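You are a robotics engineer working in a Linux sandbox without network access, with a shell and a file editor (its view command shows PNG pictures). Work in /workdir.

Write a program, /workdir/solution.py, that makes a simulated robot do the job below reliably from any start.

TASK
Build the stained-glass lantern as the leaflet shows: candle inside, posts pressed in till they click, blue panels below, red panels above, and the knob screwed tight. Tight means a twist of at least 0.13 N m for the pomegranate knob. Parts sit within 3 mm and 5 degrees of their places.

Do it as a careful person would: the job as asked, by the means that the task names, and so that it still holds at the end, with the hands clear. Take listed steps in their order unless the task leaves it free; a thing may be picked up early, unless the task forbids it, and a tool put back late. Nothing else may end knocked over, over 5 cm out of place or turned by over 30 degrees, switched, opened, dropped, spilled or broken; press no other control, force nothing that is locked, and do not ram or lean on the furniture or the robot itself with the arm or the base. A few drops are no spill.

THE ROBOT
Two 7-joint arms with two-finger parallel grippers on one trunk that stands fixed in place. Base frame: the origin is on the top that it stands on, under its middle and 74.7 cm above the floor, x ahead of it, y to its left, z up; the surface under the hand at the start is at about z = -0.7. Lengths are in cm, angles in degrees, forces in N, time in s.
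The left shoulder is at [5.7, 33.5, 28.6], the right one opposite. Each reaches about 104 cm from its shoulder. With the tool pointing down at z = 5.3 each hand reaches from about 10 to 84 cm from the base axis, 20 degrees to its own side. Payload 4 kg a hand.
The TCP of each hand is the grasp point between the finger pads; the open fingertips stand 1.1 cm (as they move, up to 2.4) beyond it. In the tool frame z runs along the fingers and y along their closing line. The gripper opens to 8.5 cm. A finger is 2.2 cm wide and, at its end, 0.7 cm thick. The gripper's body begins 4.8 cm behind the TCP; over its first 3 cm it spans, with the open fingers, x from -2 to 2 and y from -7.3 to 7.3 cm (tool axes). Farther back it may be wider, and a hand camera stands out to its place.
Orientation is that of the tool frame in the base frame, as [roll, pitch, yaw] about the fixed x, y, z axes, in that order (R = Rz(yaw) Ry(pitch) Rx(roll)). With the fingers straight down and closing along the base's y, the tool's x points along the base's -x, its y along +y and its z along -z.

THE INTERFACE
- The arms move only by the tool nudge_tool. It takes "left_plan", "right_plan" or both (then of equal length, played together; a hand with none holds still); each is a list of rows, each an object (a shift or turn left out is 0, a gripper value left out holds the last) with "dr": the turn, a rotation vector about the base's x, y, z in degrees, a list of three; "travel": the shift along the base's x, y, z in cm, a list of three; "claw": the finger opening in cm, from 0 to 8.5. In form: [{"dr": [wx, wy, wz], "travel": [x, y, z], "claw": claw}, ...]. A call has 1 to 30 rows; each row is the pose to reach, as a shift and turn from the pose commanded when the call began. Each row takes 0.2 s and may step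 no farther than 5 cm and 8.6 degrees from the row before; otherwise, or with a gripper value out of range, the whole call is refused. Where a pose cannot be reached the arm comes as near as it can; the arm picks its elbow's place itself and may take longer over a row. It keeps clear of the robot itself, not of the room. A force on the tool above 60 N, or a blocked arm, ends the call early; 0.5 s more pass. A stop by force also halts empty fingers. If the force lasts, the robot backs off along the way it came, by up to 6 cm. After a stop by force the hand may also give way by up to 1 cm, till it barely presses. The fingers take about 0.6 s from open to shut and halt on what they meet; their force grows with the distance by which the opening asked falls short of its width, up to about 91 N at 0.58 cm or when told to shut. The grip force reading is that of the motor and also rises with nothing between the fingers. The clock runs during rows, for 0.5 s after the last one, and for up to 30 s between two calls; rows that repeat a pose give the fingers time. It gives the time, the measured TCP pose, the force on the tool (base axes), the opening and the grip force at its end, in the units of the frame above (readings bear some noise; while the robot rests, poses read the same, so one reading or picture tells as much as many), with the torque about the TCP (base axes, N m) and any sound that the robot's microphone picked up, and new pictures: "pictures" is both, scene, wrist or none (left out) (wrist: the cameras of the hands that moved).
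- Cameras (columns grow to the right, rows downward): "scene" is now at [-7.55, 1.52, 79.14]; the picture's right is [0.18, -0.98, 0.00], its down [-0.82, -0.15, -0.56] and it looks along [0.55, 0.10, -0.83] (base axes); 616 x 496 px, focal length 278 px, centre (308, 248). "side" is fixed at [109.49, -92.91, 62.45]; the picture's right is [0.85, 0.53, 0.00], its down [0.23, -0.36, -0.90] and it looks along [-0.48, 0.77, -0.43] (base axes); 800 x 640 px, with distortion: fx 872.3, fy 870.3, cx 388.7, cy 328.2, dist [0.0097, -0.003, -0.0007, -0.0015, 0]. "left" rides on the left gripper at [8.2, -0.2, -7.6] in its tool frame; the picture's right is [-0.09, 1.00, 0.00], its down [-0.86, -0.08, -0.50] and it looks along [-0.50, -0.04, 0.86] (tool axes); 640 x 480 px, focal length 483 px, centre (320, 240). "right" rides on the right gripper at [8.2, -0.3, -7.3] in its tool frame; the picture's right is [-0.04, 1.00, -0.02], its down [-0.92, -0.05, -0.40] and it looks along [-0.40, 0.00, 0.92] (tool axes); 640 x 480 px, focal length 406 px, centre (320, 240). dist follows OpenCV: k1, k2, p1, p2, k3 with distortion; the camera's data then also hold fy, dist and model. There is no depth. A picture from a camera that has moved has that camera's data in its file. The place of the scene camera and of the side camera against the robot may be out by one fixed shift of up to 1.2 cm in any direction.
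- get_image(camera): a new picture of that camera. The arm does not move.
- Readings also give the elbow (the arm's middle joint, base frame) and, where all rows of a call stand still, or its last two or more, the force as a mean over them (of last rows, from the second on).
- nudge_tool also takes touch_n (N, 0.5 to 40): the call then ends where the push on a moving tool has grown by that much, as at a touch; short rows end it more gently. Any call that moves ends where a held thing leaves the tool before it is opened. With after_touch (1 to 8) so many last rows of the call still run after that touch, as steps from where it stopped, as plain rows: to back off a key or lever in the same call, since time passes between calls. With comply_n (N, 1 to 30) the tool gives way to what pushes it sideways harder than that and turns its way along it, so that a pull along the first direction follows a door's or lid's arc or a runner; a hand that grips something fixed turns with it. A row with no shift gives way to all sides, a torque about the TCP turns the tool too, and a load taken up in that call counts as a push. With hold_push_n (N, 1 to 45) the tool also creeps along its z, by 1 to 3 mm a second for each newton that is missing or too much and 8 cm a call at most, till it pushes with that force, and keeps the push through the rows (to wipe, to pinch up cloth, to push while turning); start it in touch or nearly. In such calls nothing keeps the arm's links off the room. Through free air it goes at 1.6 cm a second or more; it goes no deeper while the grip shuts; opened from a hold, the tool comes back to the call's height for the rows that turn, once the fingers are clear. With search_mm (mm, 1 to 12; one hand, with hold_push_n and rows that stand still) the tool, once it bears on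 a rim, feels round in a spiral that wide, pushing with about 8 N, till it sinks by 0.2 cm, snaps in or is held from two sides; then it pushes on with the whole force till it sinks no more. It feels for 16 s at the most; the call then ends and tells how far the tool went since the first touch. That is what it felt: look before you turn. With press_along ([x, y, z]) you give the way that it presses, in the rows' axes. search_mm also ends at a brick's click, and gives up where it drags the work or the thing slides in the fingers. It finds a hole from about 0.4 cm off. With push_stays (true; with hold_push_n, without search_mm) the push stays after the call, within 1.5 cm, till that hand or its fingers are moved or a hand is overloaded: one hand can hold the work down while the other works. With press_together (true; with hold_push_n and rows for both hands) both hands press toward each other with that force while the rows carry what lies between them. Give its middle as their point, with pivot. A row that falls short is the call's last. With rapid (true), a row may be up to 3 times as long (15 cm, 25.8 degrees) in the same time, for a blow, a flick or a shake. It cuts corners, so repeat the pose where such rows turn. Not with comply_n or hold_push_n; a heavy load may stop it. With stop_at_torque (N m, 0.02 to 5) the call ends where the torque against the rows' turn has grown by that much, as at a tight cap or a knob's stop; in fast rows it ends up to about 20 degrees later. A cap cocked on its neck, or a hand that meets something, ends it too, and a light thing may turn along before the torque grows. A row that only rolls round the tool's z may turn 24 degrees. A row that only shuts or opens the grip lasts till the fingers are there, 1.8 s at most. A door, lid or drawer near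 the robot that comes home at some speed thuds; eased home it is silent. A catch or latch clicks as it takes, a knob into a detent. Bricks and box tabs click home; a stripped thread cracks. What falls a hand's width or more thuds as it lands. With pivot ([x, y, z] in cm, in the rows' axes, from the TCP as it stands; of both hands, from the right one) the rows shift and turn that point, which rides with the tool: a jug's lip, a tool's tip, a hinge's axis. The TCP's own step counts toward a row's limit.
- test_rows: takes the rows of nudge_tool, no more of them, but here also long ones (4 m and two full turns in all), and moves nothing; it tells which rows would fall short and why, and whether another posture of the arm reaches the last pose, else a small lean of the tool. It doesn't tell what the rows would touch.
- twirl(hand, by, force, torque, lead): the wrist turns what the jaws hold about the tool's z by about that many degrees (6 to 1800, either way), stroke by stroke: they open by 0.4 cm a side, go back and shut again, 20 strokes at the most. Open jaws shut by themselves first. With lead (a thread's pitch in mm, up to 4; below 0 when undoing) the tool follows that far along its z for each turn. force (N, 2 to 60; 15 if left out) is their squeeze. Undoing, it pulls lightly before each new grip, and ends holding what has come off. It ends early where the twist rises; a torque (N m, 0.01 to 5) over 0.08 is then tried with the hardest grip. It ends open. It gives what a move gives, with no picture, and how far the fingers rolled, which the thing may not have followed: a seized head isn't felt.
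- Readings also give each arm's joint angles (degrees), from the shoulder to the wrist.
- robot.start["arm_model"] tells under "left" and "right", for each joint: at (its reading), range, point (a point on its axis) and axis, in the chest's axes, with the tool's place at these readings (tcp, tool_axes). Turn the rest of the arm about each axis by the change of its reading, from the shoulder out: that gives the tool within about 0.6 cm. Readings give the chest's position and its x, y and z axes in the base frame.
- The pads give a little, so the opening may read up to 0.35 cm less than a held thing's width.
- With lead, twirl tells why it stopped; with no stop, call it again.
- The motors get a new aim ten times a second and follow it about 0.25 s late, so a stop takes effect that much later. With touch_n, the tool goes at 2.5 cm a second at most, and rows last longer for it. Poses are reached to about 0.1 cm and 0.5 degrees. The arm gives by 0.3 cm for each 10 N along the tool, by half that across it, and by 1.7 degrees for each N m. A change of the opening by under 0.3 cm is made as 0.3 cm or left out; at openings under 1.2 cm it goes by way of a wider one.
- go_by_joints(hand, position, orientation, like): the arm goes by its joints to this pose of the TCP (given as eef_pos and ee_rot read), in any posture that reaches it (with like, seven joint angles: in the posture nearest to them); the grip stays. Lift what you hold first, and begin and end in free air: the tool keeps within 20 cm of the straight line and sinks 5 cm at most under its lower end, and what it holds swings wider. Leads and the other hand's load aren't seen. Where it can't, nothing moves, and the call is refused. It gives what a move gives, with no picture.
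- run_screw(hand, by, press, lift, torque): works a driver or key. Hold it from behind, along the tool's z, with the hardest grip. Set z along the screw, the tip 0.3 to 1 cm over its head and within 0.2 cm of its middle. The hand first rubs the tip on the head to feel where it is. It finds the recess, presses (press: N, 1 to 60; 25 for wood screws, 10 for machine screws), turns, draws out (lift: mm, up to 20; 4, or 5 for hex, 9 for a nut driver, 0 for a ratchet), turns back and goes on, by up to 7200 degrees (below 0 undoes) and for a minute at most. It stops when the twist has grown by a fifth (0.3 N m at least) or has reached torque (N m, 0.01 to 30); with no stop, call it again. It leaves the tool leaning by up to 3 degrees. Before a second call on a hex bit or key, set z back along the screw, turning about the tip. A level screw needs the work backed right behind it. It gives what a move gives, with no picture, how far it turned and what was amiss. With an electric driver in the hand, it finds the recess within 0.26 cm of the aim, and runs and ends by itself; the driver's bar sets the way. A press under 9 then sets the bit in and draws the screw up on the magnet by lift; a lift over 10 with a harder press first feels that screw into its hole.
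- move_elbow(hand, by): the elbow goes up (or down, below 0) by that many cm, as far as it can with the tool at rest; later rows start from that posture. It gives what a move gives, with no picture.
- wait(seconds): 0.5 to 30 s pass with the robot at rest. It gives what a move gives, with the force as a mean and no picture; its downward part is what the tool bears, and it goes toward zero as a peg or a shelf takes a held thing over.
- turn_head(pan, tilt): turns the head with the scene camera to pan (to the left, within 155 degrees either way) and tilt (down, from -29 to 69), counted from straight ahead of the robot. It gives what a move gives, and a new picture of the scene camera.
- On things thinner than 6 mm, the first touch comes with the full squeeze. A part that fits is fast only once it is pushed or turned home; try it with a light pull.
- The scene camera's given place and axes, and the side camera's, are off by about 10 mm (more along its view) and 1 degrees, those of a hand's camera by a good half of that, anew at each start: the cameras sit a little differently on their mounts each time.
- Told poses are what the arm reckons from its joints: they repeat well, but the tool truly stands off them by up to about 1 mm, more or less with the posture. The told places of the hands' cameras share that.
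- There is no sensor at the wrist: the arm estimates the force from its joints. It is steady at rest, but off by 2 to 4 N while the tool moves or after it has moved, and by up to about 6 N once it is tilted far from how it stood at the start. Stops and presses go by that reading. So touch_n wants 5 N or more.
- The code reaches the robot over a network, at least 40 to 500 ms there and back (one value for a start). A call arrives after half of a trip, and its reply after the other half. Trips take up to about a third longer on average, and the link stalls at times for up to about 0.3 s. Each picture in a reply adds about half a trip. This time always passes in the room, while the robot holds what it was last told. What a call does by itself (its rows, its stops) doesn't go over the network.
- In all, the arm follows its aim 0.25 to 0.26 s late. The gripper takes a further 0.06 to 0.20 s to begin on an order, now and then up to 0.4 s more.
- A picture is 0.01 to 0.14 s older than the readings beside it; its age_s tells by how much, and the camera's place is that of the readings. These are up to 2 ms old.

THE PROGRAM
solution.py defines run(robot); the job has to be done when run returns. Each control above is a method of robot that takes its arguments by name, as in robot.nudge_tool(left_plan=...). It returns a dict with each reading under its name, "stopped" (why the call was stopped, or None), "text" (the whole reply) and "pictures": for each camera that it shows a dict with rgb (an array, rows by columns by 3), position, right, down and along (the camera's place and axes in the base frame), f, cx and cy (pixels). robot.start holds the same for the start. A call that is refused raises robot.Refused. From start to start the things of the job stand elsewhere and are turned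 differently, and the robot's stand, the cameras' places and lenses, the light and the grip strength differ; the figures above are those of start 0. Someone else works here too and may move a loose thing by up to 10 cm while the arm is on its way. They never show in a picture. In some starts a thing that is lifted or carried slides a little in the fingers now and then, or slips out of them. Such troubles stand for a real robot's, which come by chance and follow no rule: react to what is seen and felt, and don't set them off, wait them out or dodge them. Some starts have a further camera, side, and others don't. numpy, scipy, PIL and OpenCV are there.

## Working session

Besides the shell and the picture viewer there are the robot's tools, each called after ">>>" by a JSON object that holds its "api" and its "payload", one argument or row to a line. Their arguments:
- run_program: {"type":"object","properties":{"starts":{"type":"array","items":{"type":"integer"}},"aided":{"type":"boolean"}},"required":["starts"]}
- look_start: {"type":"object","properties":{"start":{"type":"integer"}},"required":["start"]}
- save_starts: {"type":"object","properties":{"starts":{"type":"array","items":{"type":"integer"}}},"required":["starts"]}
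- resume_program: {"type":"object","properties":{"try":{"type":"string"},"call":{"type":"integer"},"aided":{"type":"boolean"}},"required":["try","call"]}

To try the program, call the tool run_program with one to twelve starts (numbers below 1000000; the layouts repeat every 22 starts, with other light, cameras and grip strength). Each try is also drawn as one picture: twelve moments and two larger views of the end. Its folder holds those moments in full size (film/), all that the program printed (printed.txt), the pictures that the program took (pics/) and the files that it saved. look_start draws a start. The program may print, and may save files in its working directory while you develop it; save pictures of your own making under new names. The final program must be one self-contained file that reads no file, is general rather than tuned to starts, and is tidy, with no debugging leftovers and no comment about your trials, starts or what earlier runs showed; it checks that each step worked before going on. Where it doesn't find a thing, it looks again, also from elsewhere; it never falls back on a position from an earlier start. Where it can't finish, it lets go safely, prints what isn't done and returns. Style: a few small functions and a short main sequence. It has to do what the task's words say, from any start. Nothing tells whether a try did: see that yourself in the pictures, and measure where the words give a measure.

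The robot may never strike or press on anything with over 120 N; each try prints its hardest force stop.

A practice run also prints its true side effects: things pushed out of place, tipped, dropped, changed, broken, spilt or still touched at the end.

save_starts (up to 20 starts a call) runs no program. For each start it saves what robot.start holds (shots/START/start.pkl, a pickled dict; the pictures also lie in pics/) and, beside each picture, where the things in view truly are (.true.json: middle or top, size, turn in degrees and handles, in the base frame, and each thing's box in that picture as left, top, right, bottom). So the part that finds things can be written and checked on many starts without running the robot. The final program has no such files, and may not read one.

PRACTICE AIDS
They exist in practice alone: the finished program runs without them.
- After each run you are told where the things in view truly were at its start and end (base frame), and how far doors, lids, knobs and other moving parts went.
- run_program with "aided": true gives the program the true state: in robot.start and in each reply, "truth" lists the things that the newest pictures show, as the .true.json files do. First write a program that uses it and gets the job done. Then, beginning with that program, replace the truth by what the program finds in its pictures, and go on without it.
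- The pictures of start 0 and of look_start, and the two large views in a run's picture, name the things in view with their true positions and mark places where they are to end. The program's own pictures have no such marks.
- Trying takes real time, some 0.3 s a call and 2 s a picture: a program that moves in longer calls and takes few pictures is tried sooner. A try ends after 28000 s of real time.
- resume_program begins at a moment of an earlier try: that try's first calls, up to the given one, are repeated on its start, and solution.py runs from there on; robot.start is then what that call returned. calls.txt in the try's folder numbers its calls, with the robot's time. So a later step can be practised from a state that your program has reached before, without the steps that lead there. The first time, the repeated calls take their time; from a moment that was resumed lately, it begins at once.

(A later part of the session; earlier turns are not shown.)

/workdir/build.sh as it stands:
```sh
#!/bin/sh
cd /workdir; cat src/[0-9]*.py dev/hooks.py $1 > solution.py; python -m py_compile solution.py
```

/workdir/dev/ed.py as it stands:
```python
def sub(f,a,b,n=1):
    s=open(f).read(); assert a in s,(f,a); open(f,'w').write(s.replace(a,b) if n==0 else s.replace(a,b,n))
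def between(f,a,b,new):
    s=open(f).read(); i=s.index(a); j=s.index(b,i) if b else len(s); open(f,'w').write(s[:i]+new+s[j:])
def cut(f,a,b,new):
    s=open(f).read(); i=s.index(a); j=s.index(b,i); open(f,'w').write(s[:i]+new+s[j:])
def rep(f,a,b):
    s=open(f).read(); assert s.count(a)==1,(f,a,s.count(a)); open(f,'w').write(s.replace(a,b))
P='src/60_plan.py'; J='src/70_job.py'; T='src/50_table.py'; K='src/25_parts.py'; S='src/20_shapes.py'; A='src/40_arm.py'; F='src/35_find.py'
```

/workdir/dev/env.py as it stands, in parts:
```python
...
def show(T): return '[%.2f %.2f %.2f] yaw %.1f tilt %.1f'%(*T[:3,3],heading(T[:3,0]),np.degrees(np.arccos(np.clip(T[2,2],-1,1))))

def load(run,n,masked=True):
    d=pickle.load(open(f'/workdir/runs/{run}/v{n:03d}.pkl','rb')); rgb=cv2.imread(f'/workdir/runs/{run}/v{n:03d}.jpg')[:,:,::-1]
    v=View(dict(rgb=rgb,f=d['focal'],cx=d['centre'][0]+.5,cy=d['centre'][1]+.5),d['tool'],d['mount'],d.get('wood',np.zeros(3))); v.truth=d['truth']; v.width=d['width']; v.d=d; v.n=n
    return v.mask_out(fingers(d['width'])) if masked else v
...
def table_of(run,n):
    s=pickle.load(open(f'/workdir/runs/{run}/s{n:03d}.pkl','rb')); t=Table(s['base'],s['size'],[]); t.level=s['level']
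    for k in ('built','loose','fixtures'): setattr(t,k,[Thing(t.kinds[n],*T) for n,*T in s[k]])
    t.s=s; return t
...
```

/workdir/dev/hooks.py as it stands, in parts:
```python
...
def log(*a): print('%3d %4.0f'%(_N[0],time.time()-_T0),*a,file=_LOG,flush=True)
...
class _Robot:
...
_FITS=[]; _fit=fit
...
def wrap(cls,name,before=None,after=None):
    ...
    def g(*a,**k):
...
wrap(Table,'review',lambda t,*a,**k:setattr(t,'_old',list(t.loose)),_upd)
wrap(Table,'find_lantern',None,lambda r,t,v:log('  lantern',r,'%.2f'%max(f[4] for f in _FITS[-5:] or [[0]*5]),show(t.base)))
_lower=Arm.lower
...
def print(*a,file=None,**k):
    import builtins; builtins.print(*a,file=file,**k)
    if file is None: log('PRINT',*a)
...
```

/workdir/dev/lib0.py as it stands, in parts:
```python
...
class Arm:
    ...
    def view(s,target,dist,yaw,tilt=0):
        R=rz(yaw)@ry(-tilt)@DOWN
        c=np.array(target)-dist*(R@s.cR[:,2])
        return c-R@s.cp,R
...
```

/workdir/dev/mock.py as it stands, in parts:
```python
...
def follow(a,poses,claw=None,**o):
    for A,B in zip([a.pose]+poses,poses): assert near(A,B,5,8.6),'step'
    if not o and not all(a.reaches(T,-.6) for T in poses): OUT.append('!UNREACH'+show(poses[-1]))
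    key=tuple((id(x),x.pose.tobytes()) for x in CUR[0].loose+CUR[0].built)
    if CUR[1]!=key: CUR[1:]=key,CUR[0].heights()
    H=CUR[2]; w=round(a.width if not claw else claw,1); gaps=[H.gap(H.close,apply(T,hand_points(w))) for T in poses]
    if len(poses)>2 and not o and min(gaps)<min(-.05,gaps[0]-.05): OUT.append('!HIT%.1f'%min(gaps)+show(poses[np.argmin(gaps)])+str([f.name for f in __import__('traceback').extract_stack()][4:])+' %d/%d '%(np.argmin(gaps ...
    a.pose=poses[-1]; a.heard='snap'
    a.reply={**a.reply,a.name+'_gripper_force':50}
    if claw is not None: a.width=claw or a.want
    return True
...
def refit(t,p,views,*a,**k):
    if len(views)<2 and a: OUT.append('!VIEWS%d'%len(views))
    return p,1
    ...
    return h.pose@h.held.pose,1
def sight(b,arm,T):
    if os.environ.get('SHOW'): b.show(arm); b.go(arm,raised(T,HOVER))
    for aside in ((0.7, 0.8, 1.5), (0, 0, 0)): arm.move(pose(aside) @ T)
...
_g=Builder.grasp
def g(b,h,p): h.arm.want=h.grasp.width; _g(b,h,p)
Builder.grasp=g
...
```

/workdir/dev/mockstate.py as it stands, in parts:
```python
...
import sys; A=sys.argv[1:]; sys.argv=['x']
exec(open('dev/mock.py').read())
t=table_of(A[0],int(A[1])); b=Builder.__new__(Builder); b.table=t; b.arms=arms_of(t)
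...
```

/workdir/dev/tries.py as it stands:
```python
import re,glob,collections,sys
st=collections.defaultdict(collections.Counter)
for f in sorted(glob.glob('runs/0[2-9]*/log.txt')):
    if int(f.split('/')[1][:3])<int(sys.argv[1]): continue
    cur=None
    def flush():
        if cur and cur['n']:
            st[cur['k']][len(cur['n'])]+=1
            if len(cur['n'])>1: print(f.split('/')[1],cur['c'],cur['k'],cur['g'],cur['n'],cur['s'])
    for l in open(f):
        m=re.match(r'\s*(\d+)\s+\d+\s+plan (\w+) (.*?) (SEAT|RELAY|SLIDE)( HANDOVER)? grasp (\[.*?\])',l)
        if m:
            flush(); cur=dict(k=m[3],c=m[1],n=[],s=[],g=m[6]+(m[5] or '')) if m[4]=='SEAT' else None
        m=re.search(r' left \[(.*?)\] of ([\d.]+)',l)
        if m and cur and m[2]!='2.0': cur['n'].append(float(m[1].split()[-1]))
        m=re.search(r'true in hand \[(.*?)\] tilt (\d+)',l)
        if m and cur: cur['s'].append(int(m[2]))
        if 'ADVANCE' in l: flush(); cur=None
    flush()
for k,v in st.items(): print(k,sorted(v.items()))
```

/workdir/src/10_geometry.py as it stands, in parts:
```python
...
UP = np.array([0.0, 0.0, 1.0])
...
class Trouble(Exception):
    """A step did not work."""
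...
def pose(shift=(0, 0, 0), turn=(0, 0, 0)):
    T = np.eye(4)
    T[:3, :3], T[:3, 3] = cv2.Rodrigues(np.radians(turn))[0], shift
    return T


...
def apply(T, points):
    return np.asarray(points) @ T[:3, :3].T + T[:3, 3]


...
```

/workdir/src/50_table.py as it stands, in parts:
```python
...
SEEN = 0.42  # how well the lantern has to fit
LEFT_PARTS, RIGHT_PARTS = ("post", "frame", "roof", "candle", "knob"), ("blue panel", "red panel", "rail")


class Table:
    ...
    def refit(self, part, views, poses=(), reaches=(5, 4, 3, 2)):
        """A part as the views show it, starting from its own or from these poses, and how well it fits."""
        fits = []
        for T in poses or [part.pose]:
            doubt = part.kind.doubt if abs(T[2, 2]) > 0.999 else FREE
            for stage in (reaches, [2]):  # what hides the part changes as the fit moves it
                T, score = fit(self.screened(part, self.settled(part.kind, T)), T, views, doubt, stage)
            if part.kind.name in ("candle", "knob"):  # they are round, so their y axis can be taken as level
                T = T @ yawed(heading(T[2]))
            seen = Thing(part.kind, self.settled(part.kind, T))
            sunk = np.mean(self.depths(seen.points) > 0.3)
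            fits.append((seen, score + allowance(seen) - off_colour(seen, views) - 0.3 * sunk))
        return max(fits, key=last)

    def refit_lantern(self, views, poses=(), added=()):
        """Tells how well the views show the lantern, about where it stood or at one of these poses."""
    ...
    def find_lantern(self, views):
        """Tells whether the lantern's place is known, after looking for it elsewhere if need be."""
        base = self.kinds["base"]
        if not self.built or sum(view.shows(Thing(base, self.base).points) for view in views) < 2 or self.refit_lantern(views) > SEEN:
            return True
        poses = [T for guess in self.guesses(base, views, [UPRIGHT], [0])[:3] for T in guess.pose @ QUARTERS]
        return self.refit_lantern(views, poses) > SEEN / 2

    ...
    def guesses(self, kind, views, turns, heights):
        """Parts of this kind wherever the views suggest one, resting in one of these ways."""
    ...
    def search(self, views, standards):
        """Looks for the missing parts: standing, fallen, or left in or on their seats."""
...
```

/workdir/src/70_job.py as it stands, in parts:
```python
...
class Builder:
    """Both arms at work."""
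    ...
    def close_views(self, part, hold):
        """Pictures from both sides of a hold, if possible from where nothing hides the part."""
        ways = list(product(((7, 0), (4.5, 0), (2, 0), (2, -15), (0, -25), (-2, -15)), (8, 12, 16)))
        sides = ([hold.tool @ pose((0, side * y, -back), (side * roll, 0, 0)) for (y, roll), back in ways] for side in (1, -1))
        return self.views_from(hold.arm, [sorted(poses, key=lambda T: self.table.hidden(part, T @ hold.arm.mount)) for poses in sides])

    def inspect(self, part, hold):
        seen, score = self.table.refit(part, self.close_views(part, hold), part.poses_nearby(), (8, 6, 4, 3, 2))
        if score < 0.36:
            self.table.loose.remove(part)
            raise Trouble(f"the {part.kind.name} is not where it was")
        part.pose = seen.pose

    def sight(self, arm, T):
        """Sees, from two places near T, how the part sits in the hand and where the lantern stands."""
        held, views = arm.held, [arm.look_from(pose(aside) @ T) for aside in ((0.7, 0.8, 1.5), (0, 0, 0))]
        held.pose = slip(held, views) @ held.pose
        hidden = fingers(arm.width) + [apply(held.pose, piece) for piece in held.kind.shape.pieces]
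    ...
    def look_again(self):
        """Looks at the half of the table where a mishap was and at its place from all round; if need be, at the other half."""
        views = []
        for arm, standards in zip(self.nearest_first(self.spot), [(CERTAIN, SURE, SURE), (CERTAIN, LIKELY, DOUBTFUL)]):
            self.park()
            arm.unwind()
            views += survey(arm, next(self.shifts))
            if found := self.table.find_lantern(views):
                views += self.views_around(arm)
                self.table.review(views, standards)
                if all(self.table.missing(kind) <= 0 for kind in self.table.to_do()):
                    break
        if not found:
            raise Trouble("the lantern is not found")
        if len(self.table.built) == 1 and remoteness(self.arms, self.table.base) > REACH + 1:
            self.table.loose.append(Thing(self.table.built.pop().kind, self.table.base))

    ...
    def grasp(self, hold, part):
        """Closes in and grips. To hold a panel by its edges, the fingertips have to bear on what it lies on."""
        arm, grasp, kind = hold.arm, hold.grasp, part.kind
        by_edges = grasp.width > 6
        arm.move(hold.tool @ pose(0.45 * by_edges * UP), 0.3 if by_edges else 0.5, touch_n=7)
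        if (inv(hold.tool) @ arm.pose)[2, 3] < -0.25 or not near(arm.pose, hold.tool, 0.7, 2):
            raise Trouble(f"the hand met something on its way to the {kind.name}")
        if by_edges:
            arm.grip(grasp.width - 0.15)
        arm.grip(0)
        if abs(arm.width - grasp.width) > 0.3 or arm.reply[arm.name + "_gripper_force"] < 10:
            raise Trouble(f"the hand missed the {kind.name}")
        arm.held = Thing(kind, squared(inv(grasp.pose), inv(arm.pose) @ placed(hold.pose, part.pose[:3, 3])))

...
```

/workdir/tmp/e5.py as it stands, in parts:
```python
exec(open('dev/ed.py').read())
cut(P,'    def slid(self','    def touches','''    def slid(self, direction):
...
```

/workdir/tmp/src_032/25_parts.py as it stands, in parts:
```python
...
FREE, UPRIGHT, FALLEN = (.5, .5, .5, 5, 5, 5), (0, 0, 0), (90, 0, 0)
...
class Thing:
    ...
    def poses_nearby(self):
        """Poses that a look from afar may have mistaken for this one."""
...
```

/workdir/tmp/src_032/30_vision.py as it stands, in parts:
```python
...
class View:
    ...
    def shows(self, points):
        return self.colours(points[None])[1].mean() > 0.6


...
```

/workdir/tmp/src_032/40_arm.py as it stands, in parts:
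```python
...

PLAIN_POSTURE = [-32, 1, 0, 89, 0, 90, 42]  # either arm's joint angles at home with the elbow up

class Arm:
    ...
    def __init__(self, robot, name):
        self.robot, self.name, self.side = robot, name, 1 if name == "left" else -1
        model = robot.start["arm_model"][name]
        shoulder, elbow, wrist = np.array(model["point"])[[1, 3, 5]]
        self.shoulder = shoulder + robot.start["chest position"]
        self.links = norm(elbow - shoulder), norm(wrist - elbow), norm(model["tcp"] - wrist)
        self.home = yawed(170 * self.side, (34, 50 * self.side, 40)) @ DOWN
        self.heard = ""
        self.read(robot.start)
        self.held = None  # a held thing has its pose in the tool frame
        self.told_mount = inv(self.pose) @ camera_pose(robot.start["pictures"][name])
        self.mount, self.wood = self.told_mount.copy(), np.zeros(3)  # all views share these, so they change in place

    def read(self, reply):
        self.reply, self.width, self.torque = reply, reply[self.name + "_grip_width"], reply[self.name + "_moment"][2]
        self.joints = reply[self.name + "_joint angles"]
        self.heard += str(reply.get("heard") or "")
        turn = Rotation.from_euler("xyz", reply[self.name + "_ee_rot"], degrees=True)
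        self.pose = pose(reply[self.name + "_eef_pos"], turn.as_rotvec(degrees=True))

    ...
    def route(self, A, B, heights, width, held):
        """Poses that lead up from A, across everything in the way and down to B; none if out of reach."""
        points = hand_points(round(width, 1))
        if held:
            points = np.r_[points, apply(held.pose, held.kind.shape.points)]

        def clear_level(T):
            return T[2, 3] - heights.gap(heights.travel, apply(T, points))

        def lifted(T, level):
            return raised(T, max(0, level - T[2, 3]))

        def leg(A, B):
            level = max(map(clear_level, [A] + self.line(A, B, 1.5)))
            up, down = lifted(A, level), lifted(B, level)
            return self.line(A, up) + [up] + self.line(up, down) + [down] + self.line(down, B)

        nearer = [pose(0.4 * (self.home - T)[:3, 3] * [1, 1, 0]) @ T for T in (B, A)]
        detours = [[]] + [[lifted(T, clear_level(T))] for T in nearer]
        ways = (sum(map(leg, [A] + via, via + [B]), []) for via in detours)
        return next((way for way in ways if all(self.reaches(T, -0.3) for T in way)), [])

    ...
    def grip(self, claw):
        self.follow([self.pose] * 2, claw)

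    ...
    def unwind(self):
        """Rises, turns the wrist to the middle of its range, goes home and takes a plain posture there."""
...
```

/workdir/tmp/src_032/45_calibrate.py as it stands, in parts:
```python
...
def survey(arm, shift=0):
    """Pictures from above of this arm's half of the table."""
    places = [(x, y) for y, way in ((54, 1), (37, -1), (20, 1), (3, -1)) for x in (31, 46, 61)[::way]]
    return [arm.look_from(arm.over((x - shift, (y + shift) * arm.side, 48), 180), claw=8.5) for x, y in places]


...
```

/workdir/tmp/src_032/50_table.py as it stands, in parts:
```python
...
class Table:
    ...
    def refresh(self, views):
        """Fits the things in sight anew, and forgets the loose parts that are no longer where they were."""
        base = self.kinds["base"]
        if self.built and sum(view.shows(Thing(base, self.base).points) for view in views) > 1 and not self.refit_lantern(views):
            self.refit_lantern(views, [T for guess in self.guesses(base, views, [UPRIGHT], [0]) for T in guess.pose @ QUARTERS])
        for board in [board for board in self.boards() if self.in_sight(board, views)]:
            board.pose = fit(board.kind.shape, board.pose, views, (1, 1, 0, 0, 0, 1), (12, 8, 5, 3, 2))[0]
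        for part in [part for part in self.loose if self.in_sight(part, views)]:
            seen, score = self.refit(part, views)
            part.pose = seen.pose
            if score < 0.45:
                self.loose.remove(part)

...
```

```bash
cd /workdir && export OMP_NUM_THREADS=1 OPENBLAS_NUM_THREADS=1 && cat > /tmp/e.py <<'E'
exec(open('dev/ed.py').read())
rep(A,'[-32, 1, 0, 89, 0, 90, 42]','[-22, 19, 0, 66, 0, 95, 32]')
rep(A,'(34, 50 * self.side, 40)','(48, 50 * self.side, 40)')
rep(J,'''            views += survey(arm, next(self.shifts))
''','''            views += survey(arm, next(self.shifts))
            arm.unwind()
''')
rep(J,'''        arm.grip(0)
        if abs(arm.width''','''        arm.grip(max(grasp.width - 0.7, 0))  # no farther, so that fingers which miss do not sweep things along
        if abs(arm.width''')
rep(J,'''        arm.held = Thing(kind, squared''','''        arm.grip(0)
        arm.held = Thing(kind, squared''')
E
python /tmp/e.py; cat > dev/insp.py <<'E'
# inspections of fallen parts: the present result against further rounds and a dense search
exec(open('/workdir/dev/env.py').read())
import re
cases=[]
for f in sorted(glob.glob('runs/0[23]*/log.txt')):
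    run=f.split('/')[1]; L=open(f).read().split('\n'); s=None
    if int(run[:3])<23: continue
    for i,l in enumerate(L):
        if 'ADVANCE' in l: s=int(l.split()[0])
        m=re.search(r'fit inspect ([\d.]+)',l)
        if m and 'plan' in L[i+1] and 'panel' in L[i+1] and float(re.search(r'from .*? t([\d.]+)',L[i+1])[1])>3: cases.append((run,s,int(l.split()[0]),m[1]))
for run,s,n,sc in cases[int(sys.argv[1])::2]:
    vs=sorted(x for x in (int(f.split('/v')[-1][:-4]) for f in glob.glob(f'runs/{run}/v*.pkl')) if s<x<=n)
    t=table_of(run,s); V=[load(run,i) for i in vs]; mid=np.mean([apply(v.tool,8*UP) for v in V],0)
    part=min((p for p in t.loose if 'panel' in p.kind.name and abs(p.pose[2,2])<.999),key=lambda p:norm(p.pose[:3,3]-mid),default=None)
    if part is None: continue
    tr=V[-1].truth and min(V[-1].truth,key=lambda x:norm(x['centre']-part.middle))
    out=[]
    for r in range(3):
        seen,score=t.refit(part,V,part.poses_nearby(),(8,6,4,3,2)); part.pose=seen.pose
        if not out or score>best+.015: out.append('%.2f %s'%(score,show(seen.pose))); best=score
    print(run,n,' > '.join(out),'TRUE',tr and (tr['centre'],tr['tilt']),flush=True)
E
(python dev/insp.py 0 > /tmp/h0.txt 2>&1 & python dev/insp.py 1 > /tmp/h1.txt 2>&1; wait); cat /tmp/h0.txt /tmp/h1.txt
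```

```text
023_start49 606 0.59 [51.63 -29.99 2.19] yaw 88.2 tilt 90.0 TRUE ([51.6, -30.0, 2.2], 90)
026_start57 632 0.73 [58.61 -21.71 0.98] yaw 94.4 tilt 107.6 TRUE ([58.6, -21.8, 1.0], 108)
026_start59 293 0.37 [64.20 12.15 5.34] yaw 108.3 tilt 32.3 > 0.41 [64.12 12.36 5.40] yaw 108.0 tilt 32.2 TRUE ([69.8, 15.3, 1.1], 0)
026_start59 423 0.68 [49.12 -23.63 1.65] yaw 87.7 tilt 73.5 TRUE ([49.1, -23.7, 1.7], 106)
026_start83 571 0.72 [54.56 -10.69 0.49] yaw 104.1 tilt 92.0 TRUE ([54.6, -10.7, 0.5], 92)
027_start59 328 0.67 [49.13 -23.68 1.67] yaw 87.6 tilt 73.3 TRUE ([49.1, -23.7, 1.7], 106)
027_start59 521 0.67 [56.10 -28.79 1.89] yaw 84.9 tilt 90.2 TRUE ([56.1, -28.8, 1.9], 90)
027_start59 761 0.78 [48.30 -23.73 1.57] yaw 86.2 tilt 74.9 TRUE ([48.3, -23.8, 1.6], 105)
032_start118 325 0.63 [47.48 -2.54 0.70] yaw 3.3 tilt 110.2 TRUE ([47.5, -2.5, 0.5], 72)
032_start118 348 0.70 [61.83 2.12 -0.46] yaw 2.2 tilt 90.0 TRUE ([61.8, 2.1, -0.5], 90)
033_start118 325 0.64 [47.50 -2.55 0.69] yaw 3.3 tilt 108.5 TRUE ([47.5, -2.5, 0.5], 72)
033_start118 442 0.43 [50.04 0.58 0.34] yaw 6.3 tilt 103.5 TRUE ([49.5, -0.9, 0.3], 76)
026_start57 610 0.81 [73.78 -32.39 3.08] yaw 94.4 tilt 5.1 TRUE ([73.7, -32.5, 3.1], 5)
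026_start57 640 0.63 [57.57 -21.87 1.20] yaw 94.1 tilt 90.3 TRUE ([57.6, -21.9, 1.1], 90)
026_start59 414 0.77 [49.09 -26.02 1.66] yaw 87.2 tilt 72.7 TRUE ([49.1, -26.1, 1.7], 107)
026_start59 437 0.70 [48.96 -24.63 1.62] yaw 87.7 tilt 73.8 TRUE ([49.0, -24.7, 1.7], 106)
027_start59 319 0.78 [49.16 -26.06 1.68] yaw 87.9 tilt 72.6 TRUE ([49.2, -26.1, 1.8], 107)
027_start59 340 0.69 [56.16 -29.56 2.38] yaw 85.3 tilt 89.7 TRUE ([56.1, -28.9, 1.9], 90)
027_start59 724 0.66 [40.51 -36.87 0.67] yaw 170.2 tilt 90.0 > 0.85 [40.49 -36.83 0.67] yaw 170.9 tilt 90.0 TRUE ([40.5, -36.9, 0.7], 90)
027_start59 773 0.74 [49.50 -23.60 1.83] yaw 86.4 tilt 90.2 TRUE ([49.5, -23.7, 1.8], 90)
032_start118 336 0.62 [52.37 -2.35 0.43] yaw 3.6 tilt 105.7 TRUE ([52.4, -2.3, 0.3], 76)
032_start118 567 0.73 [60.81 -4.32 0.21] yaw 113.0 tilt 92.6 TRUE ([60.9, -4.4, 0.2], 88)
033_start118 334 0.54 [49.88 -3.06 0.83] yaw 3.7 tilt 98.6 > 0.57 [49.86 -3.14 0.37] yaw 3.8 tilt 101.7 > 0.61 [49.80 -3.10 0.28] yaw 2.6 tilt 103.8 TRUE ([49.8, -3.1, 0.2], 77)
033_start118 540 0.68 [49.39 -0.49 0.50] yaw 23.0 tilt 102.1 TRUE ([49.4, -0.4, 0.3], 75)
```

```bash
cd /workdir && cat > /tmp/a.py <<'E'
import re,glob,collections,numpy as np
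C=collections.defaultdict(list)
for f in sorted(glob.glob('runs/0[23]*/log.txt')):
    run=f.split('/')[1]; L=open(f).read().split('\n')
    if int(run[:3])<24: continue
    for i,l in enumerate(L):
        m=re.search(r'fit inspect ([\d.]+)',l)
        if m:
            k=re.search(r'plan \w+ (.*?) (SEAT|RELAY|SLIDE)',L[i+1])
            C[k[1] if k else 'none'].append((float(m[1]),run[:3]+'_'+run[9:]+':'+l.split()[0]))
for k,v in C.items(): v.sort(); print(k,len(v),'median',v[len(v)//2][0],v[:6] if k!='none' else [x[0] for x in v])
E
python /tmp/a.py
```

```text
candle 25 median 0.56 [(0.39, '024_63:79'), (0.41, '025_48:77'), (0.46, '025_48:184'), (0.48, '025_51:133'), (0.51, '024_46:80'), (0.51, '025_51:80')]
post 108 median 0.78 [(0.65, '030_118:114'), (0.66, '026_55:105'), (0.66, '026_55:134'), (0.67, '024_63:157'), (0.68, '024_63:181'), (0.68, '026_55:156')]
blue panel 99 median 0.79 [(0.36, '026_59:293'), (0.44, '033_118:442'), (0.56, '030_111:232'), (0.57, '033_118:334'), (0.58, '027_59:426'), (0.62, '032_118:336')]
rail 95 median 0.81 [(0.62, '030_115:362'), (0.69, '026_60:470'), (0.7, '024_47:327'), (0.7, '030_116:613'), (0.71, '025_51:555'), (0.71, '026_55:393')]
red panel 88 median 0.8 [(0.57, '027_59:681'), (0.63, '026_57:640'), (0.68, '026_59:423'), (0.72, '026_59:437'), (0.73, '027_59:724'), (0.74, '027_59:773')]
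frame 20 median 0.84 [(0.74, '026_55:537'), (0.76, '025_51:689'), (0.79, '025_48:920'), (0.8, '024_65:513'), (0.81, '024_63:546'), (0.82, '024_65:569')]
roof 19 median 0.74 [(0.67, '025_51:710'), (0.68, '025_51:769'), (0.68, '026_57:767'), (0.71, '026_55:558'), (0.71, '026_57:697'), (0.71, '026_60:605')]
knob 40 median 0.62 [(0.4, '027_59:1279'), (0.42, '024_63:589'), (0.43, '027_59:1267'), (0.5, '030_115:528'), (0.54, '026_55:580'), (0.54, '026_62:535')]
base 8 median 0.8 [(0.73, '026_60:80'), (0.75, '026_62:80'), (0.76, '026_56:85'), (0.77, '030_124:80'), (0.8, '026_57:78'), (0.81, '030_110:78')]
none 18 median 0.54 [0.0, 0.15, 0.23, 0.29, 0.29, 0.3, 0.34, 0.34, 0.41, 0.54, 0.57, 0.58, 0.59, 0.61, 0.67, 0.69, 0.7, 0.7]
```

```bash
cd /workdir && export OMP_NUM_THREADS=1 OPENBLAS_NUM_THREADS=1 && cat > /tmp/e.py <<'E'
exec(open('dev/ed.py').read())
cut(J,'    def inspect(','    def sight(','''    def inspect(self, part, hold):
        """Sees from close by exactly where a part is."""
        views = self.close_views(part, hold)
        for _ in range(3):
            seen, score = self.table.refit(part, views, part.poses_nearby(), (8, 6, 4, 3, 2))
            if score < (0.36 if part.kind.name in ROUND_PARTS else 0.47):
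                self.table.loose.remove(part)
                raise Trouble(f"the {part.kind.name} is not where it was")
            part.pose = seen.pose

''')
rep(T,'''in ("candle", "knob"):  # they are round, so their y axis can be taken as level''','''in ROUND_PARTS:  # their y axis can be taken as level''')
rep(T,'"red panel", "rail")\n','"red panel", "rail")\nROUND_PARTS = ("candle", "knob")\n')
rep('dev/mock.py','a.width=claw or a.want','a.width=a.want if claw<a.want else claw')
rep('dev/mock.py','def g(b,h,p): h.arm.want=h.grasp.width; _g(b,h,p)','Arm.want=0\ndef g(b,h,p): h.arm.want=h.grasp.width; _g(b,h,p); h.arm.want=0')
rep('dev/hooks.py',"wrap(Table,'find_lantern',None,lambda r,t,v:log('  lantern',r,'%.2f'%max(f[4] for f in _FITS[-5:] or [[0]*5]),show(t.base)))","wrap(Table,'find_lantern',lambda *a:_FITS.clear(),lambda r,t,v:log('  lantern',r,'%.2f'%max(f[4] for f in _FITS or [[0]*5]),len(_FITS),show(t.base)))")
E
python /tmp/e.py; cat > tmp/x.py <<'E'
PATIENCE=6
_ins=Builder.insert; _shown=set()
def _i(b,hold):
    if hold.arm.held.kind.name not in _shown: _shown.add(hold.arm.held.kind.name); b.show(hold.arm)
    return _ins(b,hold)
Builder.insert=_i
E
./build.sh tmp/x.py; cat > /tmp/a.py <<'E'
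exec(open('/workdir/dev/env.py').read())
run='033_start118'; t=table_of(run,330); views=[load(run,i) for i in range(349,372,2)]
base=t.kinds['base']; print(sum(view.shows(Thing(base, t.base).points) for view in views), t.refit_lantern(views)); print([show(g.pose) for g in t.guesses(base,views,[UPRIGHT],[0])])
E
(python dev/mock.py 23 27 39 > /tmp/h0.txt 2>&1 & (python /tmp/a.py; python dev/mock.py 36 43) > /tmp/h1.txt 2>&1; wait); cat /tmp/h0.txt /tmp/h1.txt | cut -c1-600
```

```text
23 U l20 !VIEWS0 !VIEWS0 !VIEWS0 l20 U l20 l l r r r r r r rH[-3.2  2.1  0. ]>[-0.8  0.   2. ]90 rH[-3.2  2.1  0. ]>[0.8 0.  2. ]90 r r r r l10 l10 r 47s
27 U l10 l10 l10 l10 l r r r r r10 r20 !UNREACH[56.12 -1.94 23.86] yaw -3.8 tilt 160.0 r10 relay(r rail [ 23. -35.]->[ 38. -12.]) r r r r r l10 l10 relay(l knob [42. 39.]->[42. 24.]) r 54s
39 U l10 l l l l r r r r r l r10 HAND(r rail [ 49. -43.]->[ 46. -28.]) r r r r r l l relay(l knob [35. 31.]->[38. 24.]) r 57s
{'rail': 9.6}
3 0.260703431892644
['[58.98 -11.10 -0.70] yaw 4.8 tilt 0.0', '[78.03 -29.40 -0.70] yaw -176.6 tilt 0.0', '[41.43 -12.60 -0.70] yaw 95.7 tilt 0.0', '[78.03 -31.80 -0.70] yaw -92.1 tilt 0.0', '[60.33 -27.75 -0.70] yaw 4.8 tilt 0.0', '[39.93 9.75 -0.70] yaw 95.7 tilt 0.0']
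36 U relay(l base [65.  4.]->[50. -2.]) l10 l10 l l l r r r r r r r r20 r r r r l l l 48s
43 U l l10 l l l r r r r r10 r10 r20 relay(r rail [ 20. -41.]->[38.  8.]) l r r r r l l10 r 47s
{}
```

```bash
cd /workdir && export OMP_NUM_THREADS=1 OPENBLAS_NUM_THREADS=1 && cat > /tmp/e.py <<'E'
exec(open('dev/ed.py').read())
rep(A,'''        nearer = [pose(0.4 * (self.home - T)[:3, 3] * [1, 1, 0]) @ T for T in (B, A)]
''','''        handy = self.shoulder + (28, 16 * self.side, 0)
        nearer = [pose((handy - T[:3, 3]) * [share, share, 0]) @ T for share, T in product((0.4, 0.7), (B, A))]
''')
rep(T,'[0])[:3] for T','[0]) for T')
rep(T,'> SEEN / 2','> 0.8 * SEEN')
E
python /tmp/e.py; ./build.sh tmp/x.py
(python dev/mock.py 23 24 28 > /tmp/h0.txt 2>&1 & python dev/mock.py 32 35 38 > /tmp/h1.txt 2>&1; wait); cat /tmp/h0.txt /tmp/h1.txt | cut -c1-600
```

```text
23 U l20 l20 l20 l l r r r r r r rH[-3.2  2.1  0. ]>[-0.8  0.   2. ]90 rH[-3.2  2.1  0. ]>[0.8 0.  2. ]90 r r r r l10 l10 r 47s
24 U l10 l10 l l l r r r r r20 r10 r10 l r r r r l l relay(l knob [32. 38.]->[38. 24.]) r 53s
28 U l30 l30 l10 l10 l r r r r r r r r20 r r r r l10 l10 r 45s
{'rail': 9.6}
32 U l l l l l r r r r r10 r10 r relay(r rail [ 54. -15.]->[ 38. -24.]) r10 r r r r l l l 47s
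35 U relay(l base [55.  3.]->[52.  0.]) l30 l10 l l l r r r r r r r20 r10 r r r r l l relay(l knob [35. 31.]->[38. 24.]) r 52s
38 U U relay(l base [54.  8.]->[42.  8.]) l20 l l l l r r r r r r r10 l r r r r l l relay(l knob [35. 39.]->[46. 40.]) l 61s
{}
```

>>> {"api": "run_program", "payload": {
  "starts": [111,124,120,131],
  "aided": true
}}

```text
start 111: the program ran to its end; ended at 1789 s after 710 calls; force stops 0; side effects: none; picture: runs/035_start111/film.png
truly, at the start (base frame, cm): lantern base middle [49.7, -15.7, 0.9], turned -64.0 degrees; lantern candle middle [46.0, 4.5, 2.8], turned 28.0 degrees; blue lattice panel middle [65.1, -36.5, 3.7], turned 87.0 degrees; red lattice panel middle [54.3, -36.0, 3.7], turned 87.0 degrees; cross rail middle [34.5, -58.5, 0.1], turned 92.0 degrees; blue lattice panel middle [57.6, -36.0, 3.7], turned -83.0 degrees; red lattice panel middle [58.9, -49.5, 3.7], turned 87.0 degrees; cross rail middle [36.4, -34.7, 0.1], turned 87.0 degrees; blue lattice panel middle [66.5, -48.5, 3.7], turned 77.0 degrees; red lattice panel middle [53.6, -49.2, 3.7], turned 87.0 degrees; cross rail middle [40.7, -53.5, 0.8], turned -30.0 degrees; blue lattice panel middle [48.8, -35.7, 3.7], turned -93.0 degrees; red lattice panel middle [48.2, -49.0, 3.7], turned 87.0 degrees; cross rail middle [44.0, -34.7, 0.8], turned -131.0 degrees; top frame middle [63.1, 8.0, 0.9], turned -96.0 degrees; lantern roof middle [66.2, 19.9, 3.4], turned 93.0 degrees
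truly, at the end (base frame, cm): lantern base middle [49.9, -15.6, 0.9], turned -73.0 degrees; lantern candle middle [49.9, -15.6, 3.4], turned -4.0 degrees; blue lattice panel middle [48.4, -10.8, 5.8], turned 17.0 degrees; red lattice panel middle [45.0, -17.2, 13.8], turned 107.0 degrees; cross rail middle [45.1, -17.2, 9.8], turned 107.0 degrees; blue lattice panel middle [51.4, -20.5, 5.8], turned 17.0 degrees; red lattice panel middle [54.7, -14.1, 13.8], turned -73.0 degrees; cross rail middle [48.4, -10.8, 9.8], turned -163.0 degrees; blue lattice panel middle [54.8, -14.1, 5.8], turned 107.0 degrees; red lattice panel middle [48.4, -10.8, 13.8], turned -163.0 degrees; cross rail middle [54.7, -14.1, 9.8], turned 107.0 degrees; blue lattice panel middle [45.1, -17.1, 5.8], turned -73.0 degrees; red lattice panel middle [51.4, -20.5, 13.8], turned -163.0 degrees; cross rail middle [51.4, -20.5, 9.8], turned -163.0 degrees; top frame middle [49.9, -15.6, 17.9], turned -164.0 degrees; lantern roof middle [49.9, -15.6, 20.9], turned 16.0 degrees
The lantern is built.
calls 710 wall 2313

start 124: the program ran to its end; ended at 2926 s after 1110 calls; force stops 0; side effects: none; picture: runs/035_start124/film.png
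truly, at the start (base frame, cm): lantern base middle [65.3, 4.2, 0.6], turned -76.0 degrees; lantern candle middle [40.7, 25.2, 2.4], turned 68.0 degrees; blue lattice panel middle [71.4, -33.0, 3.2], turned -73.0 degrees; red lattice panel middle [72.9, -19.7, 3.2], turned -83.0 degrees; cross rail middle [54.5, -27.6, 0.5], turned 102.0 degrees; blue lattice panel middle [64.4, -21.1, 3.2], turned -66.0 degrees; red lattice panel middle [56.3, -22.1, 3.2], turned 96.0 degrees; cross rail middle [28.2, -31.0, -0.3], turned -122.0 degrees; blue lattice panel middle [59.4, -20.7, 3.2], turned -98.0 degrees; red lattice panel middle [60.5, -34.3, 3.2], turned -74.0 degrees; cross rail middle [47.6, -22.5, 0.5], turned 91.0 degrees; blue lattice panel middle [68.1, -33.5, 3.2], turned 96.0 degrees; red lattice panel middle [57.7, -34.7, 3.2], turned -84.0 degrees; cross rail middle [51.8, -42.9, 0.5], turned -42.0 degrees; top frame middle [62.6, 28.4, 0.5], turned -53.0 degrees; lantern roof middle [57.1, 40.8, 3.0], turned -63.0 degrees
truly, at the end (base frame, cm): lantern base middle [49.4, -2.7, 0.6], turned -100.0 degrees; lantern candle middle [49.4, -2.7, 2.9], turned 78.0 degrees; blue lattice panel middle [48.6, -7.4, 5.2], turned -10.0 degrees; red lattice panel middle [54.2, -3.6, 12.9], turned -100.0 degrees; cross rail middle [50.2, 2.1, 9.1], turned 170.0 degrees; blue lattice panel middle [50.2, 2.1, 5.2], turned -10.0 degrees; red lattice panel middle [44.6, -1.9, 12.9], turned 80.0 degrees; cross rail middle [44.7, -1.8, 9.1], turned -100.0 degrees; blue lattice panel middle [44.6, -1.9, 5.2], turned -100.0 degrees; red lattice panel middle [48.6, -7.4, 12.9], turned -10.0 degrees; cross rail middle [54.2, -3.4, 9.1], turned 80.0 degrees; blue lattice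 panel middle [54.2, -3.4, 5.3], turned -100.0 degrees; red lattice panel middle [50.3, 2.1, 12.9], turned -10.0 degrees; cross rail middle [48.7, -7.5, 9.1], turned -10.0 degrees; top frame middle [49.5, -2.7, 16.9], turned -10.0 degrees; lantern roof middle [49.5, -2.7, 19.8], turned -100.0 degrees
Looking again: the post does not sit in its place
Looking again: the knob sits askew in the hand
Looking again: the knob is not where it was
Looking again: the knob is not where it was
Looking again: the knob is not where it was
Looking again: the knob is not where it was
Looking again: the knob is not where it was
Not done: knob
calls 1110 wall 3722

start 120: the program ran to its end; ended at 1799 s after 709 calls; force stops 0; side effects: none; picture: runs/035_start120/film.png
truly, at the start (base frame, cm): lantern base middle [50.5, 2.2, 1.1], turned 57.0 degrees; lantern candle middle [42.3, 40.8, 2.8], turned -75.0 degrees; blue lattice panel middle [70.9, -22.0, 3.7], turned -96.0 degrees; red lattice panel middle [68.7, -33.8, 3.7], turned -97.0 degrees; cross rail middle [53.6, -14.8, 1.0], turned 93.0 degrees; blue lattice panel middle [54.9, -31.5, 3.7], turned 79.0 degrees; red lattice panel middle [61.4, -18.0, 3.7], turned -109.0 degrees; cross rail middle [40.5, -17.2, 0.2], turned 95.0 degrees; blue lattice panel middle [58.5, -32.8, 3.7], turned 79.0 degrees; red lattice panel middle [57.4, -19.0, 3.7], turned -101.0 degrees; cross rail middle [39.3, -45.0, 0.2], turned 84.0 degrees; blue lattice panel middle [65.1, -33.5, 3.7], turned -101.0 degrees; red lattice panel middle [67.6, -21.1, 3.7], turned 79.0 degrees; cross rail middle [32.6, -33.1, 0.2], turned -21.0 degrees; top frame middle [64.5, 25.1, 1.0], turned 138.0 degrees; lantern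 roof middle [64.6, 44.2, 3.2], turned -50.0 degrees
truly, at the end (base frame, cm): lantern base middle [50.5, 2.3, 1.1], turned 38.0 degrees; lantern candle middle [50.5, 2.3, 3.4], turned -170.0 degrees; blue lattice panel middle [46.7, -0.8, 5.7], turned 129.0 degrees; red lattice panel middle [47.5, 6.0, 13.4], turned -141.0 degrees; cross rail middle [46.7, -0.8, 9.5], turned 128.0 degrees; blue lattice panel middle [54.3, 5.3, 5.7], turned -51.0 degrees; red lattice panel middle [54.3, 5.3, 13.4], turned 129.0 degrees; cross rail middle [47.5, 6.0, 9.5], turned 39.0 degrees; blue lattice panel middle [47.5, 6.1, 5.7], turned 39.0 degrees; red lattice panel middle [46.7, -0.8, 13.4], turned 128.0 degrees; cross rail middle [53.6, -1.5, 9.5], turned -141.0 degrees; blue lattice panel middle [53.5, -1.6, 5.7], turned -142.0 degrees; red lattice panel middle [53.5, -1.5, 13.4], turned 39.0 degrees; cross rail middle [54.3, 5.3, 9.5], turned -51.0 degrees; top frame middle [50.5, 2.3, 17.3], turned 128.0 degrees; lantern roof middle [50.5, 2.3, 20.2], turned -143.0 degrees
Looking again: the knob sits askew in the hand
The lantern is built.
calls 709 wall 2215

start 131: the program ran to its end; ended at 1979 s after 869 calls; force stops 0; side effects: none; picture: runs/035_start131/film.png
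truly, at the start (base frame, cm): lantern base middle [48.4, -7.3, 0.8], turned 30.0 degrees; lantern candle middle [38.8, 10.6, 1.8], turned 171.0 degrees; blue lattice panel middle [47.0, -43.8, 3.4], turned -92.0 degrees; red lattice panel middle [65.1, -45.4, 3.4], turned -95.0 degrees; cross rail middle [40.9, -33.2, 0.7], turned 128.0 degrees; blue lattice panel middle [58.7, -46.0, 3.4], turned -95.0 degrees; red lattice panel middle [57.5, -33.6, 3.4], turned -76.0 degrees; cross rail middle [39.7, -41.1, 0.7], turned -87.0 degrees; blue lattice panel middle [53.2, -33.2, 3.4], turned -92.0 degrees; red lattice panel middle [55.0, -46.0, 3.4], turned -92.0 degrees; cross rail middle [32.8, -31.9, 0.0], turned -95.0 degrees; blue lattice panel middle [49.4, -32.5, 3.4], turned -95.0 degrees; red lattice panel middle [65.0, -33.8, 3.4], turned -95.0 degrees; cross rail middle [19.5, -41.1, 0.0], turned 84.0 degrees; top frame middle [68.2, 11.6, 0.8], turned 63.0 degrees; lantern roof middle [73.4, 28.3, 3.2], turned -95.0 degrees
truly, at the end (base frame, cm): lantern base middle [48.7, -7.5, 0.8], turned -30.0 degrees; lantern candle middle [48.7, -7.5, 3.1], turned 73.0 degrees; blue lattice panel middle [52.9, -9.9, 5.5], turned 61.0 degrees; red lattice panel middle [51.1, -3.2, 13.1], turned -29.0 degrees; cross rail middle [51.1, -3.2, 9.3], turned 151.0 degrees; blue lattice panel middle [46.3, -11.7, 5.5], turned -30.0 degrees; red lattice panel middle [46.3, -11.7, 13.1], turned -29.0 degrees; cross rail middle [52.9, -9.8, 9.3], turned 61.0 degrees; blue lattice panel middle [44.5, -5.1, 5.5], turned -119.0 degrees; red lattice panel middle [44.4, -5.1, 13.1], turned 61.0 degrees; cross rail middle [46.3, -11.7, 9.3], turned 151.0 degrees; blue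 lattice panel middle [51.1, -3.2, 5.5], turned 151.0 degrees; red lattice panel middle [52.9, -9.8, 13.1], turned -119.0 degrees; cross rail middle [44.4, -5.1, 9.3], turned -119.0 degrees; top frame middle [48.7, -7.5, 17.0], turned -30.0 degrees; lantern roof middle [48.7, -7.5, 19.9], turned 149.0 degrees
Looking again: the frame is not where it was
Looking again: a part slipped from the left hand
Looking again: a part slipped from the left hand
The lantern is built.
calls 869 wall 2508
```

```bash
cd /workdir; for s in 111 124 120 131; do echo == $s; grep -E "seen in hand|TROUBLE in adv|review|lantern (True|False)|SLIDE|TORQUE|at its end" runs/035_start$s/log.txt | sed -E 's/review \[[0-9, ]+\]/review/' | cut -c1-200; done; python dev/tries.py 35
```

```text
== 111
 88  367    seen in hand 0.71 candle d[-0.16 -0.08 -0.02] r[-0.1  0.   0. ]
120  444    seen in hand 0.80 post d[-0.13 -0.01  0.21] r[ 0.1 -0.1  0.2]
221  673    seen in hand 0.81 blue panel d[ 0.14 -0.1   0.01] r[-0.2 -0.1 -0.9]
308  898    seen in hand 0.80 blue panel d[ 0.04 -0.12 -0.  ] r[-0.6  0.1 -1.2]
340  977    seen in hand 0.71 rail d[ 0.15 -0.06  0.02] r[ 1.1 -0.  -0.2]
381 1074   plan right rail SLIDE grasp [-0.00 0.49 -3.39] y90.0 t15.0 open 1.0 from [36.50 -34.71 0.09] y87.2 t0.0 to [35.86 -47.69 0.48] y87.2 t5.0
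391 1112   plan right rail SLIDE grasp [-2.68 0.49 -3.39] y90.0 t15.0 open 1.0 from [35.36 -47.31 0.09] y86.3 t0.0 to [25.38 -46.66 0.09] y86.3 t0.0
434 1222    seen in hand 0.76 rail d[ 0.08 -0.02  0.09] r[ 0.   0.1 -0.5]
474 1322    seen in hand 0.80 red panel d[ 0.14 -0.09  0.03] r[ 0.2 -0.  -1.2]
514 1423    seen in hand 0.82 red panel d[ 0.02 -0.14  0.  ] r[ 0.5 -0.2 -1. ]
531 1470    seen in hand 0.81 red panel d[ 0.05 -0.12  0.02] r[ 0.2 -0.1 -1. ]
607 1655    seen in hand 0.84 frame d[-0.16 -0.02  0.01] r[-0.  -0.1 -0.3]
638 1731    seen in hand 0.80 roof d[-0.15  0.03  0.01] r[-0.   0.1 -0.2]
670 1807    seen in hand 0.70 knob d[0.14 0.01 0.07] r[0.  0.1 0. ]
703 2299   TORQUE True
== 124
106  403    seen in hand 0.78 candle d[0.   0.01 0.04] r[-0.1 -0.1 -0. ]
137  483    seen in hand 0.82 post d[-0.04  0.12  0.13] r[-0.   0.   0.3]
181  605   TROUBLE in advance the post does not sit in its place
212  644   lantern True 0.72 5 [49.05 -2.29 -0.80] y-9.9 t0.0
224  770   review missing {} base [49.05 -2.29 -0.80] y-9.9 t0.0 []
294  977    seen in hand 0.81 blue panel d[ 0.04 -0.    0.04] r[ 0.  -0.1 -1. ]
395 1227    seen in hand 0.82 rail d[0.05 0.1  0.03] r[ 1.3 -0.1 -0.1]
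494 1453    seen in hand 0.81 red panel d[0.07 0.   0.04] r[ 0.2 -0.  -0.6]
592 1704    seen in hand 0.82 frame d[0.02 0.04 0.01] r[-0.  -0.1  0. ]
609 1754    seen in hand 0.81 frame d[-0.02 -0.    0.04] r[ 0.  -0.  -0.2]
640 1834    seen in hand 0.84 roof d[-0.11  0.04  0.  ] r[ 0.1  0.1 -0. ]
671 1915    seen in hand 0.75 knob d[0.46 0.07 0.68] r[ 0. 12. -0.]
680 1940    seen in hand 0.72 knob d[-0.27 -0.11 -0.16] r[ 0.1  2.9 -0. ]
681 1945   TROUBLE in advance the knob sits askew in the hand
716 2014   lantern True 0.65 5 [49.39 -2.72 -0.80] y-9.8 t0.0
729 2186   review missing {'knob': 1} base [49.39 -2.72 -0.80] y-9.8 t0.0 
760 2260   lantern True 0.63 5 [49.41 -2.70 -0.80] y-9.8 t0.0
772 2425   review missing {} base [49.41 -2.70 -0.80] y-9.8 t0.0 
817 2602   TROUBLE in advance the knob is not where it was
848 2649   lantern True 0.67 5 [49.41 -2.70 -0.80] y-9.7 t0.0
860 2748   review missing {} base [49.41 -2.70 -0.80] y-9.7 t0.0 
894 2907   TROUBLE in advance the knob is not where it was
925 2958   lantern True 0.66 5 [49.40 -2.70 -0.80] y-9.8 t0.0
937 3048   review missing {} base [49.40 -2.70 -0.80] y-9.8 t0.0 
971 3201   TROUBLE in advance the knob is not where it was
1002 3247   lantern True 0.65 5 [49.40 -2.69 -0.80] y-9.8 t0.0
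1014 3338   review missing {} base [49.40 -2.69 -0.80] y-9.8 t0.0 
1031 3440   TROUBLE in advance the knob is not where it was
1063 3490   lantern True 0.68 5 [49.41 -2.74 -0.80] y-9.7 t0.0
1075 3578   review missing {} base [49.41 -2.74 -0.80] y-9.7 t0.0 
1109 3719   TROUBLE in advance the knob is not where it was
== 120
 92  368    seen in hand 0.72 candle d[ 0.09 -0.02  0.05] r[-1.3 -0.7 -0. ]
123  443    seen in hand 0.85 post d[0.02 0.06 0.11] r[ 0.4  0.1 -0.1]
229  702    seen in hand 0.82 blue panel d[-0.07 -0.    0.05] r[ 0.2 -0.2 -0.8]
330  960    seen in hand 0.84 rail d[ 0.    0.07 -0.02] r[ 0.  -0.2 -0.2]
442 1226    seen in hand 0.83 red panel d[-0.04 -0.07  0.04] r[ 0.5 -0.1 -0.5]
540 1464    seen in hand 0.80 frame d[0.04 0.   0.01] r[ 0. -0.  0.]
571 1543    seen in hand 0.83 roof d[0.01 0.15 0.01] r[ 0.2 -0.1  0. ]
602 1618    seen in hand 0.71 knob d[0.64 0.05 0.56] r[-0.   6.1 -0. ]
616 1654    seen in hand 0.69 knob d[-0.47  0.04 -0.52] r[-0.  -9.1 -0. ]
622 1674   TROUBLE in advance the knob sits askew in the hand
653 1718   lantern True 0.67 5 [50.42 2.22 -0.29] y57.2 t0.0
665 1742   review missing {} base [50.42 2.22 -0.29] y57.2 t0.0 []
702 2202   TORQUE True
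== 131
 89  334    seen in hand 0.73 candle d[0.09 0.02 0.03] r[-1.6 -0.3 -0.1]
121  405    seen in hand 0.77 post d[0.07 0.16 0.17] r[ 0.1 -0.1  0.6]
219  608    seen in hand 0.83 blue panel d[ 0.    0.04 -0.06] r[ 0.3 -0.1 -0.4]
236  657    seen in hand 0.82 blue panel d[-0.02 -0.01 -0.08] r[-0.   0.  -0.1]
253  707    seen in hand 0.79 blue panel d[-0.   -0.02 -0.67] r[ 0.1 -0.4 -0.1]
270  758    seen in hand 0.82 blue panel d[ 0.09 -0.04 -0.26] r[ 0.3 -1.7 -0.1]
287  811    seen in hand 0.82 blue panel d[ 0.01 -0.11 -0.02] r[ 0.5 -0.  -0.1]
389 1038    seen in hand 0.77 rail d[ 0.    0.09 -0.25] r[ 0.3 -1.5  0.1]
505 1286    seen in hand 0.74 red panel d[-0.11 -0.07 -0.07] r[ 0.7 -0.4 -0.7]
593 1478   TROUBLE in advance the frame is not where it was
624 1512   lantern True 0.58 5 [48.74 -7.44 -0.56] y30.4 t0.0
636 1573   review missing {} base [48.74 -7.44 -0.56] y30.4 t0.0 [('frame', '[67.96 12.87 0.15] y67.1 t0.0'), ('roof', '[71.82 29.77 0.15] y-0.9 t0.0')]
648 1608   TROUBLE in advance a part slipped from the left hand
680 1645   lantern True 0.57 5 [48.75 -7.44 -0.56] y30.4 t0.0
692 1679   review missing {} base [48.75 -7.44 -0.56] y30.4 t0.0 [('frame', '[67.52 12.23 0.15] y66.9 t0.0')]
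725 1743   TROUBLE in advance a part slipped from the left hand
756 1778   lantern True 0.57 5 [48.76 -7.46 -0.56] y30.4 t0.0
768 1807   review missing {} base [48.76 -7.46 -0.56] y30.4 t0.0 [('roof', '[72.24 30.35 0.15] y79.8 t0.0')]
788 1858    seen in hand 0.71 roof d[ 0.11 -0.03  0.02] r[-0.2  0.  -0.2]
820 1936    seen in hand 0.79 knob d[-0.04  0.04 -0.02] r[ 0.1  0.  -0. ]
862 2497   TORQUE True
035_start111 288 blue panel [0.00 0.00 4.54] [14.85, 0.01] [1, 0, 0, 0]
035_start111 494 red panel [0.00 0.00 4.03] [6.87, 6.89, -0.01] [0, 0, 0, 0, 0, 0]
035_start124 580 frame [0.00 4.90 2.56] [0.67, 0.03] [0, 0, 0, 0]
035_start131 207 blue panel [0.00 0.00 3.93] [14.19, 14.8, 14.17, 14.18, -0.0] [0, 0, 0, 0, 0, 0, 0, 0, 0, 0]
candle [(1, 4)]
blue panel [(1, 14), (2, 1), (5, 1)]
rail [(1, 16)]
red panel [(1, 15), (3, 1)]
frame [(1, 3), (2, 1)]
roof [(1, 4)]
post [(1, 12)]
```

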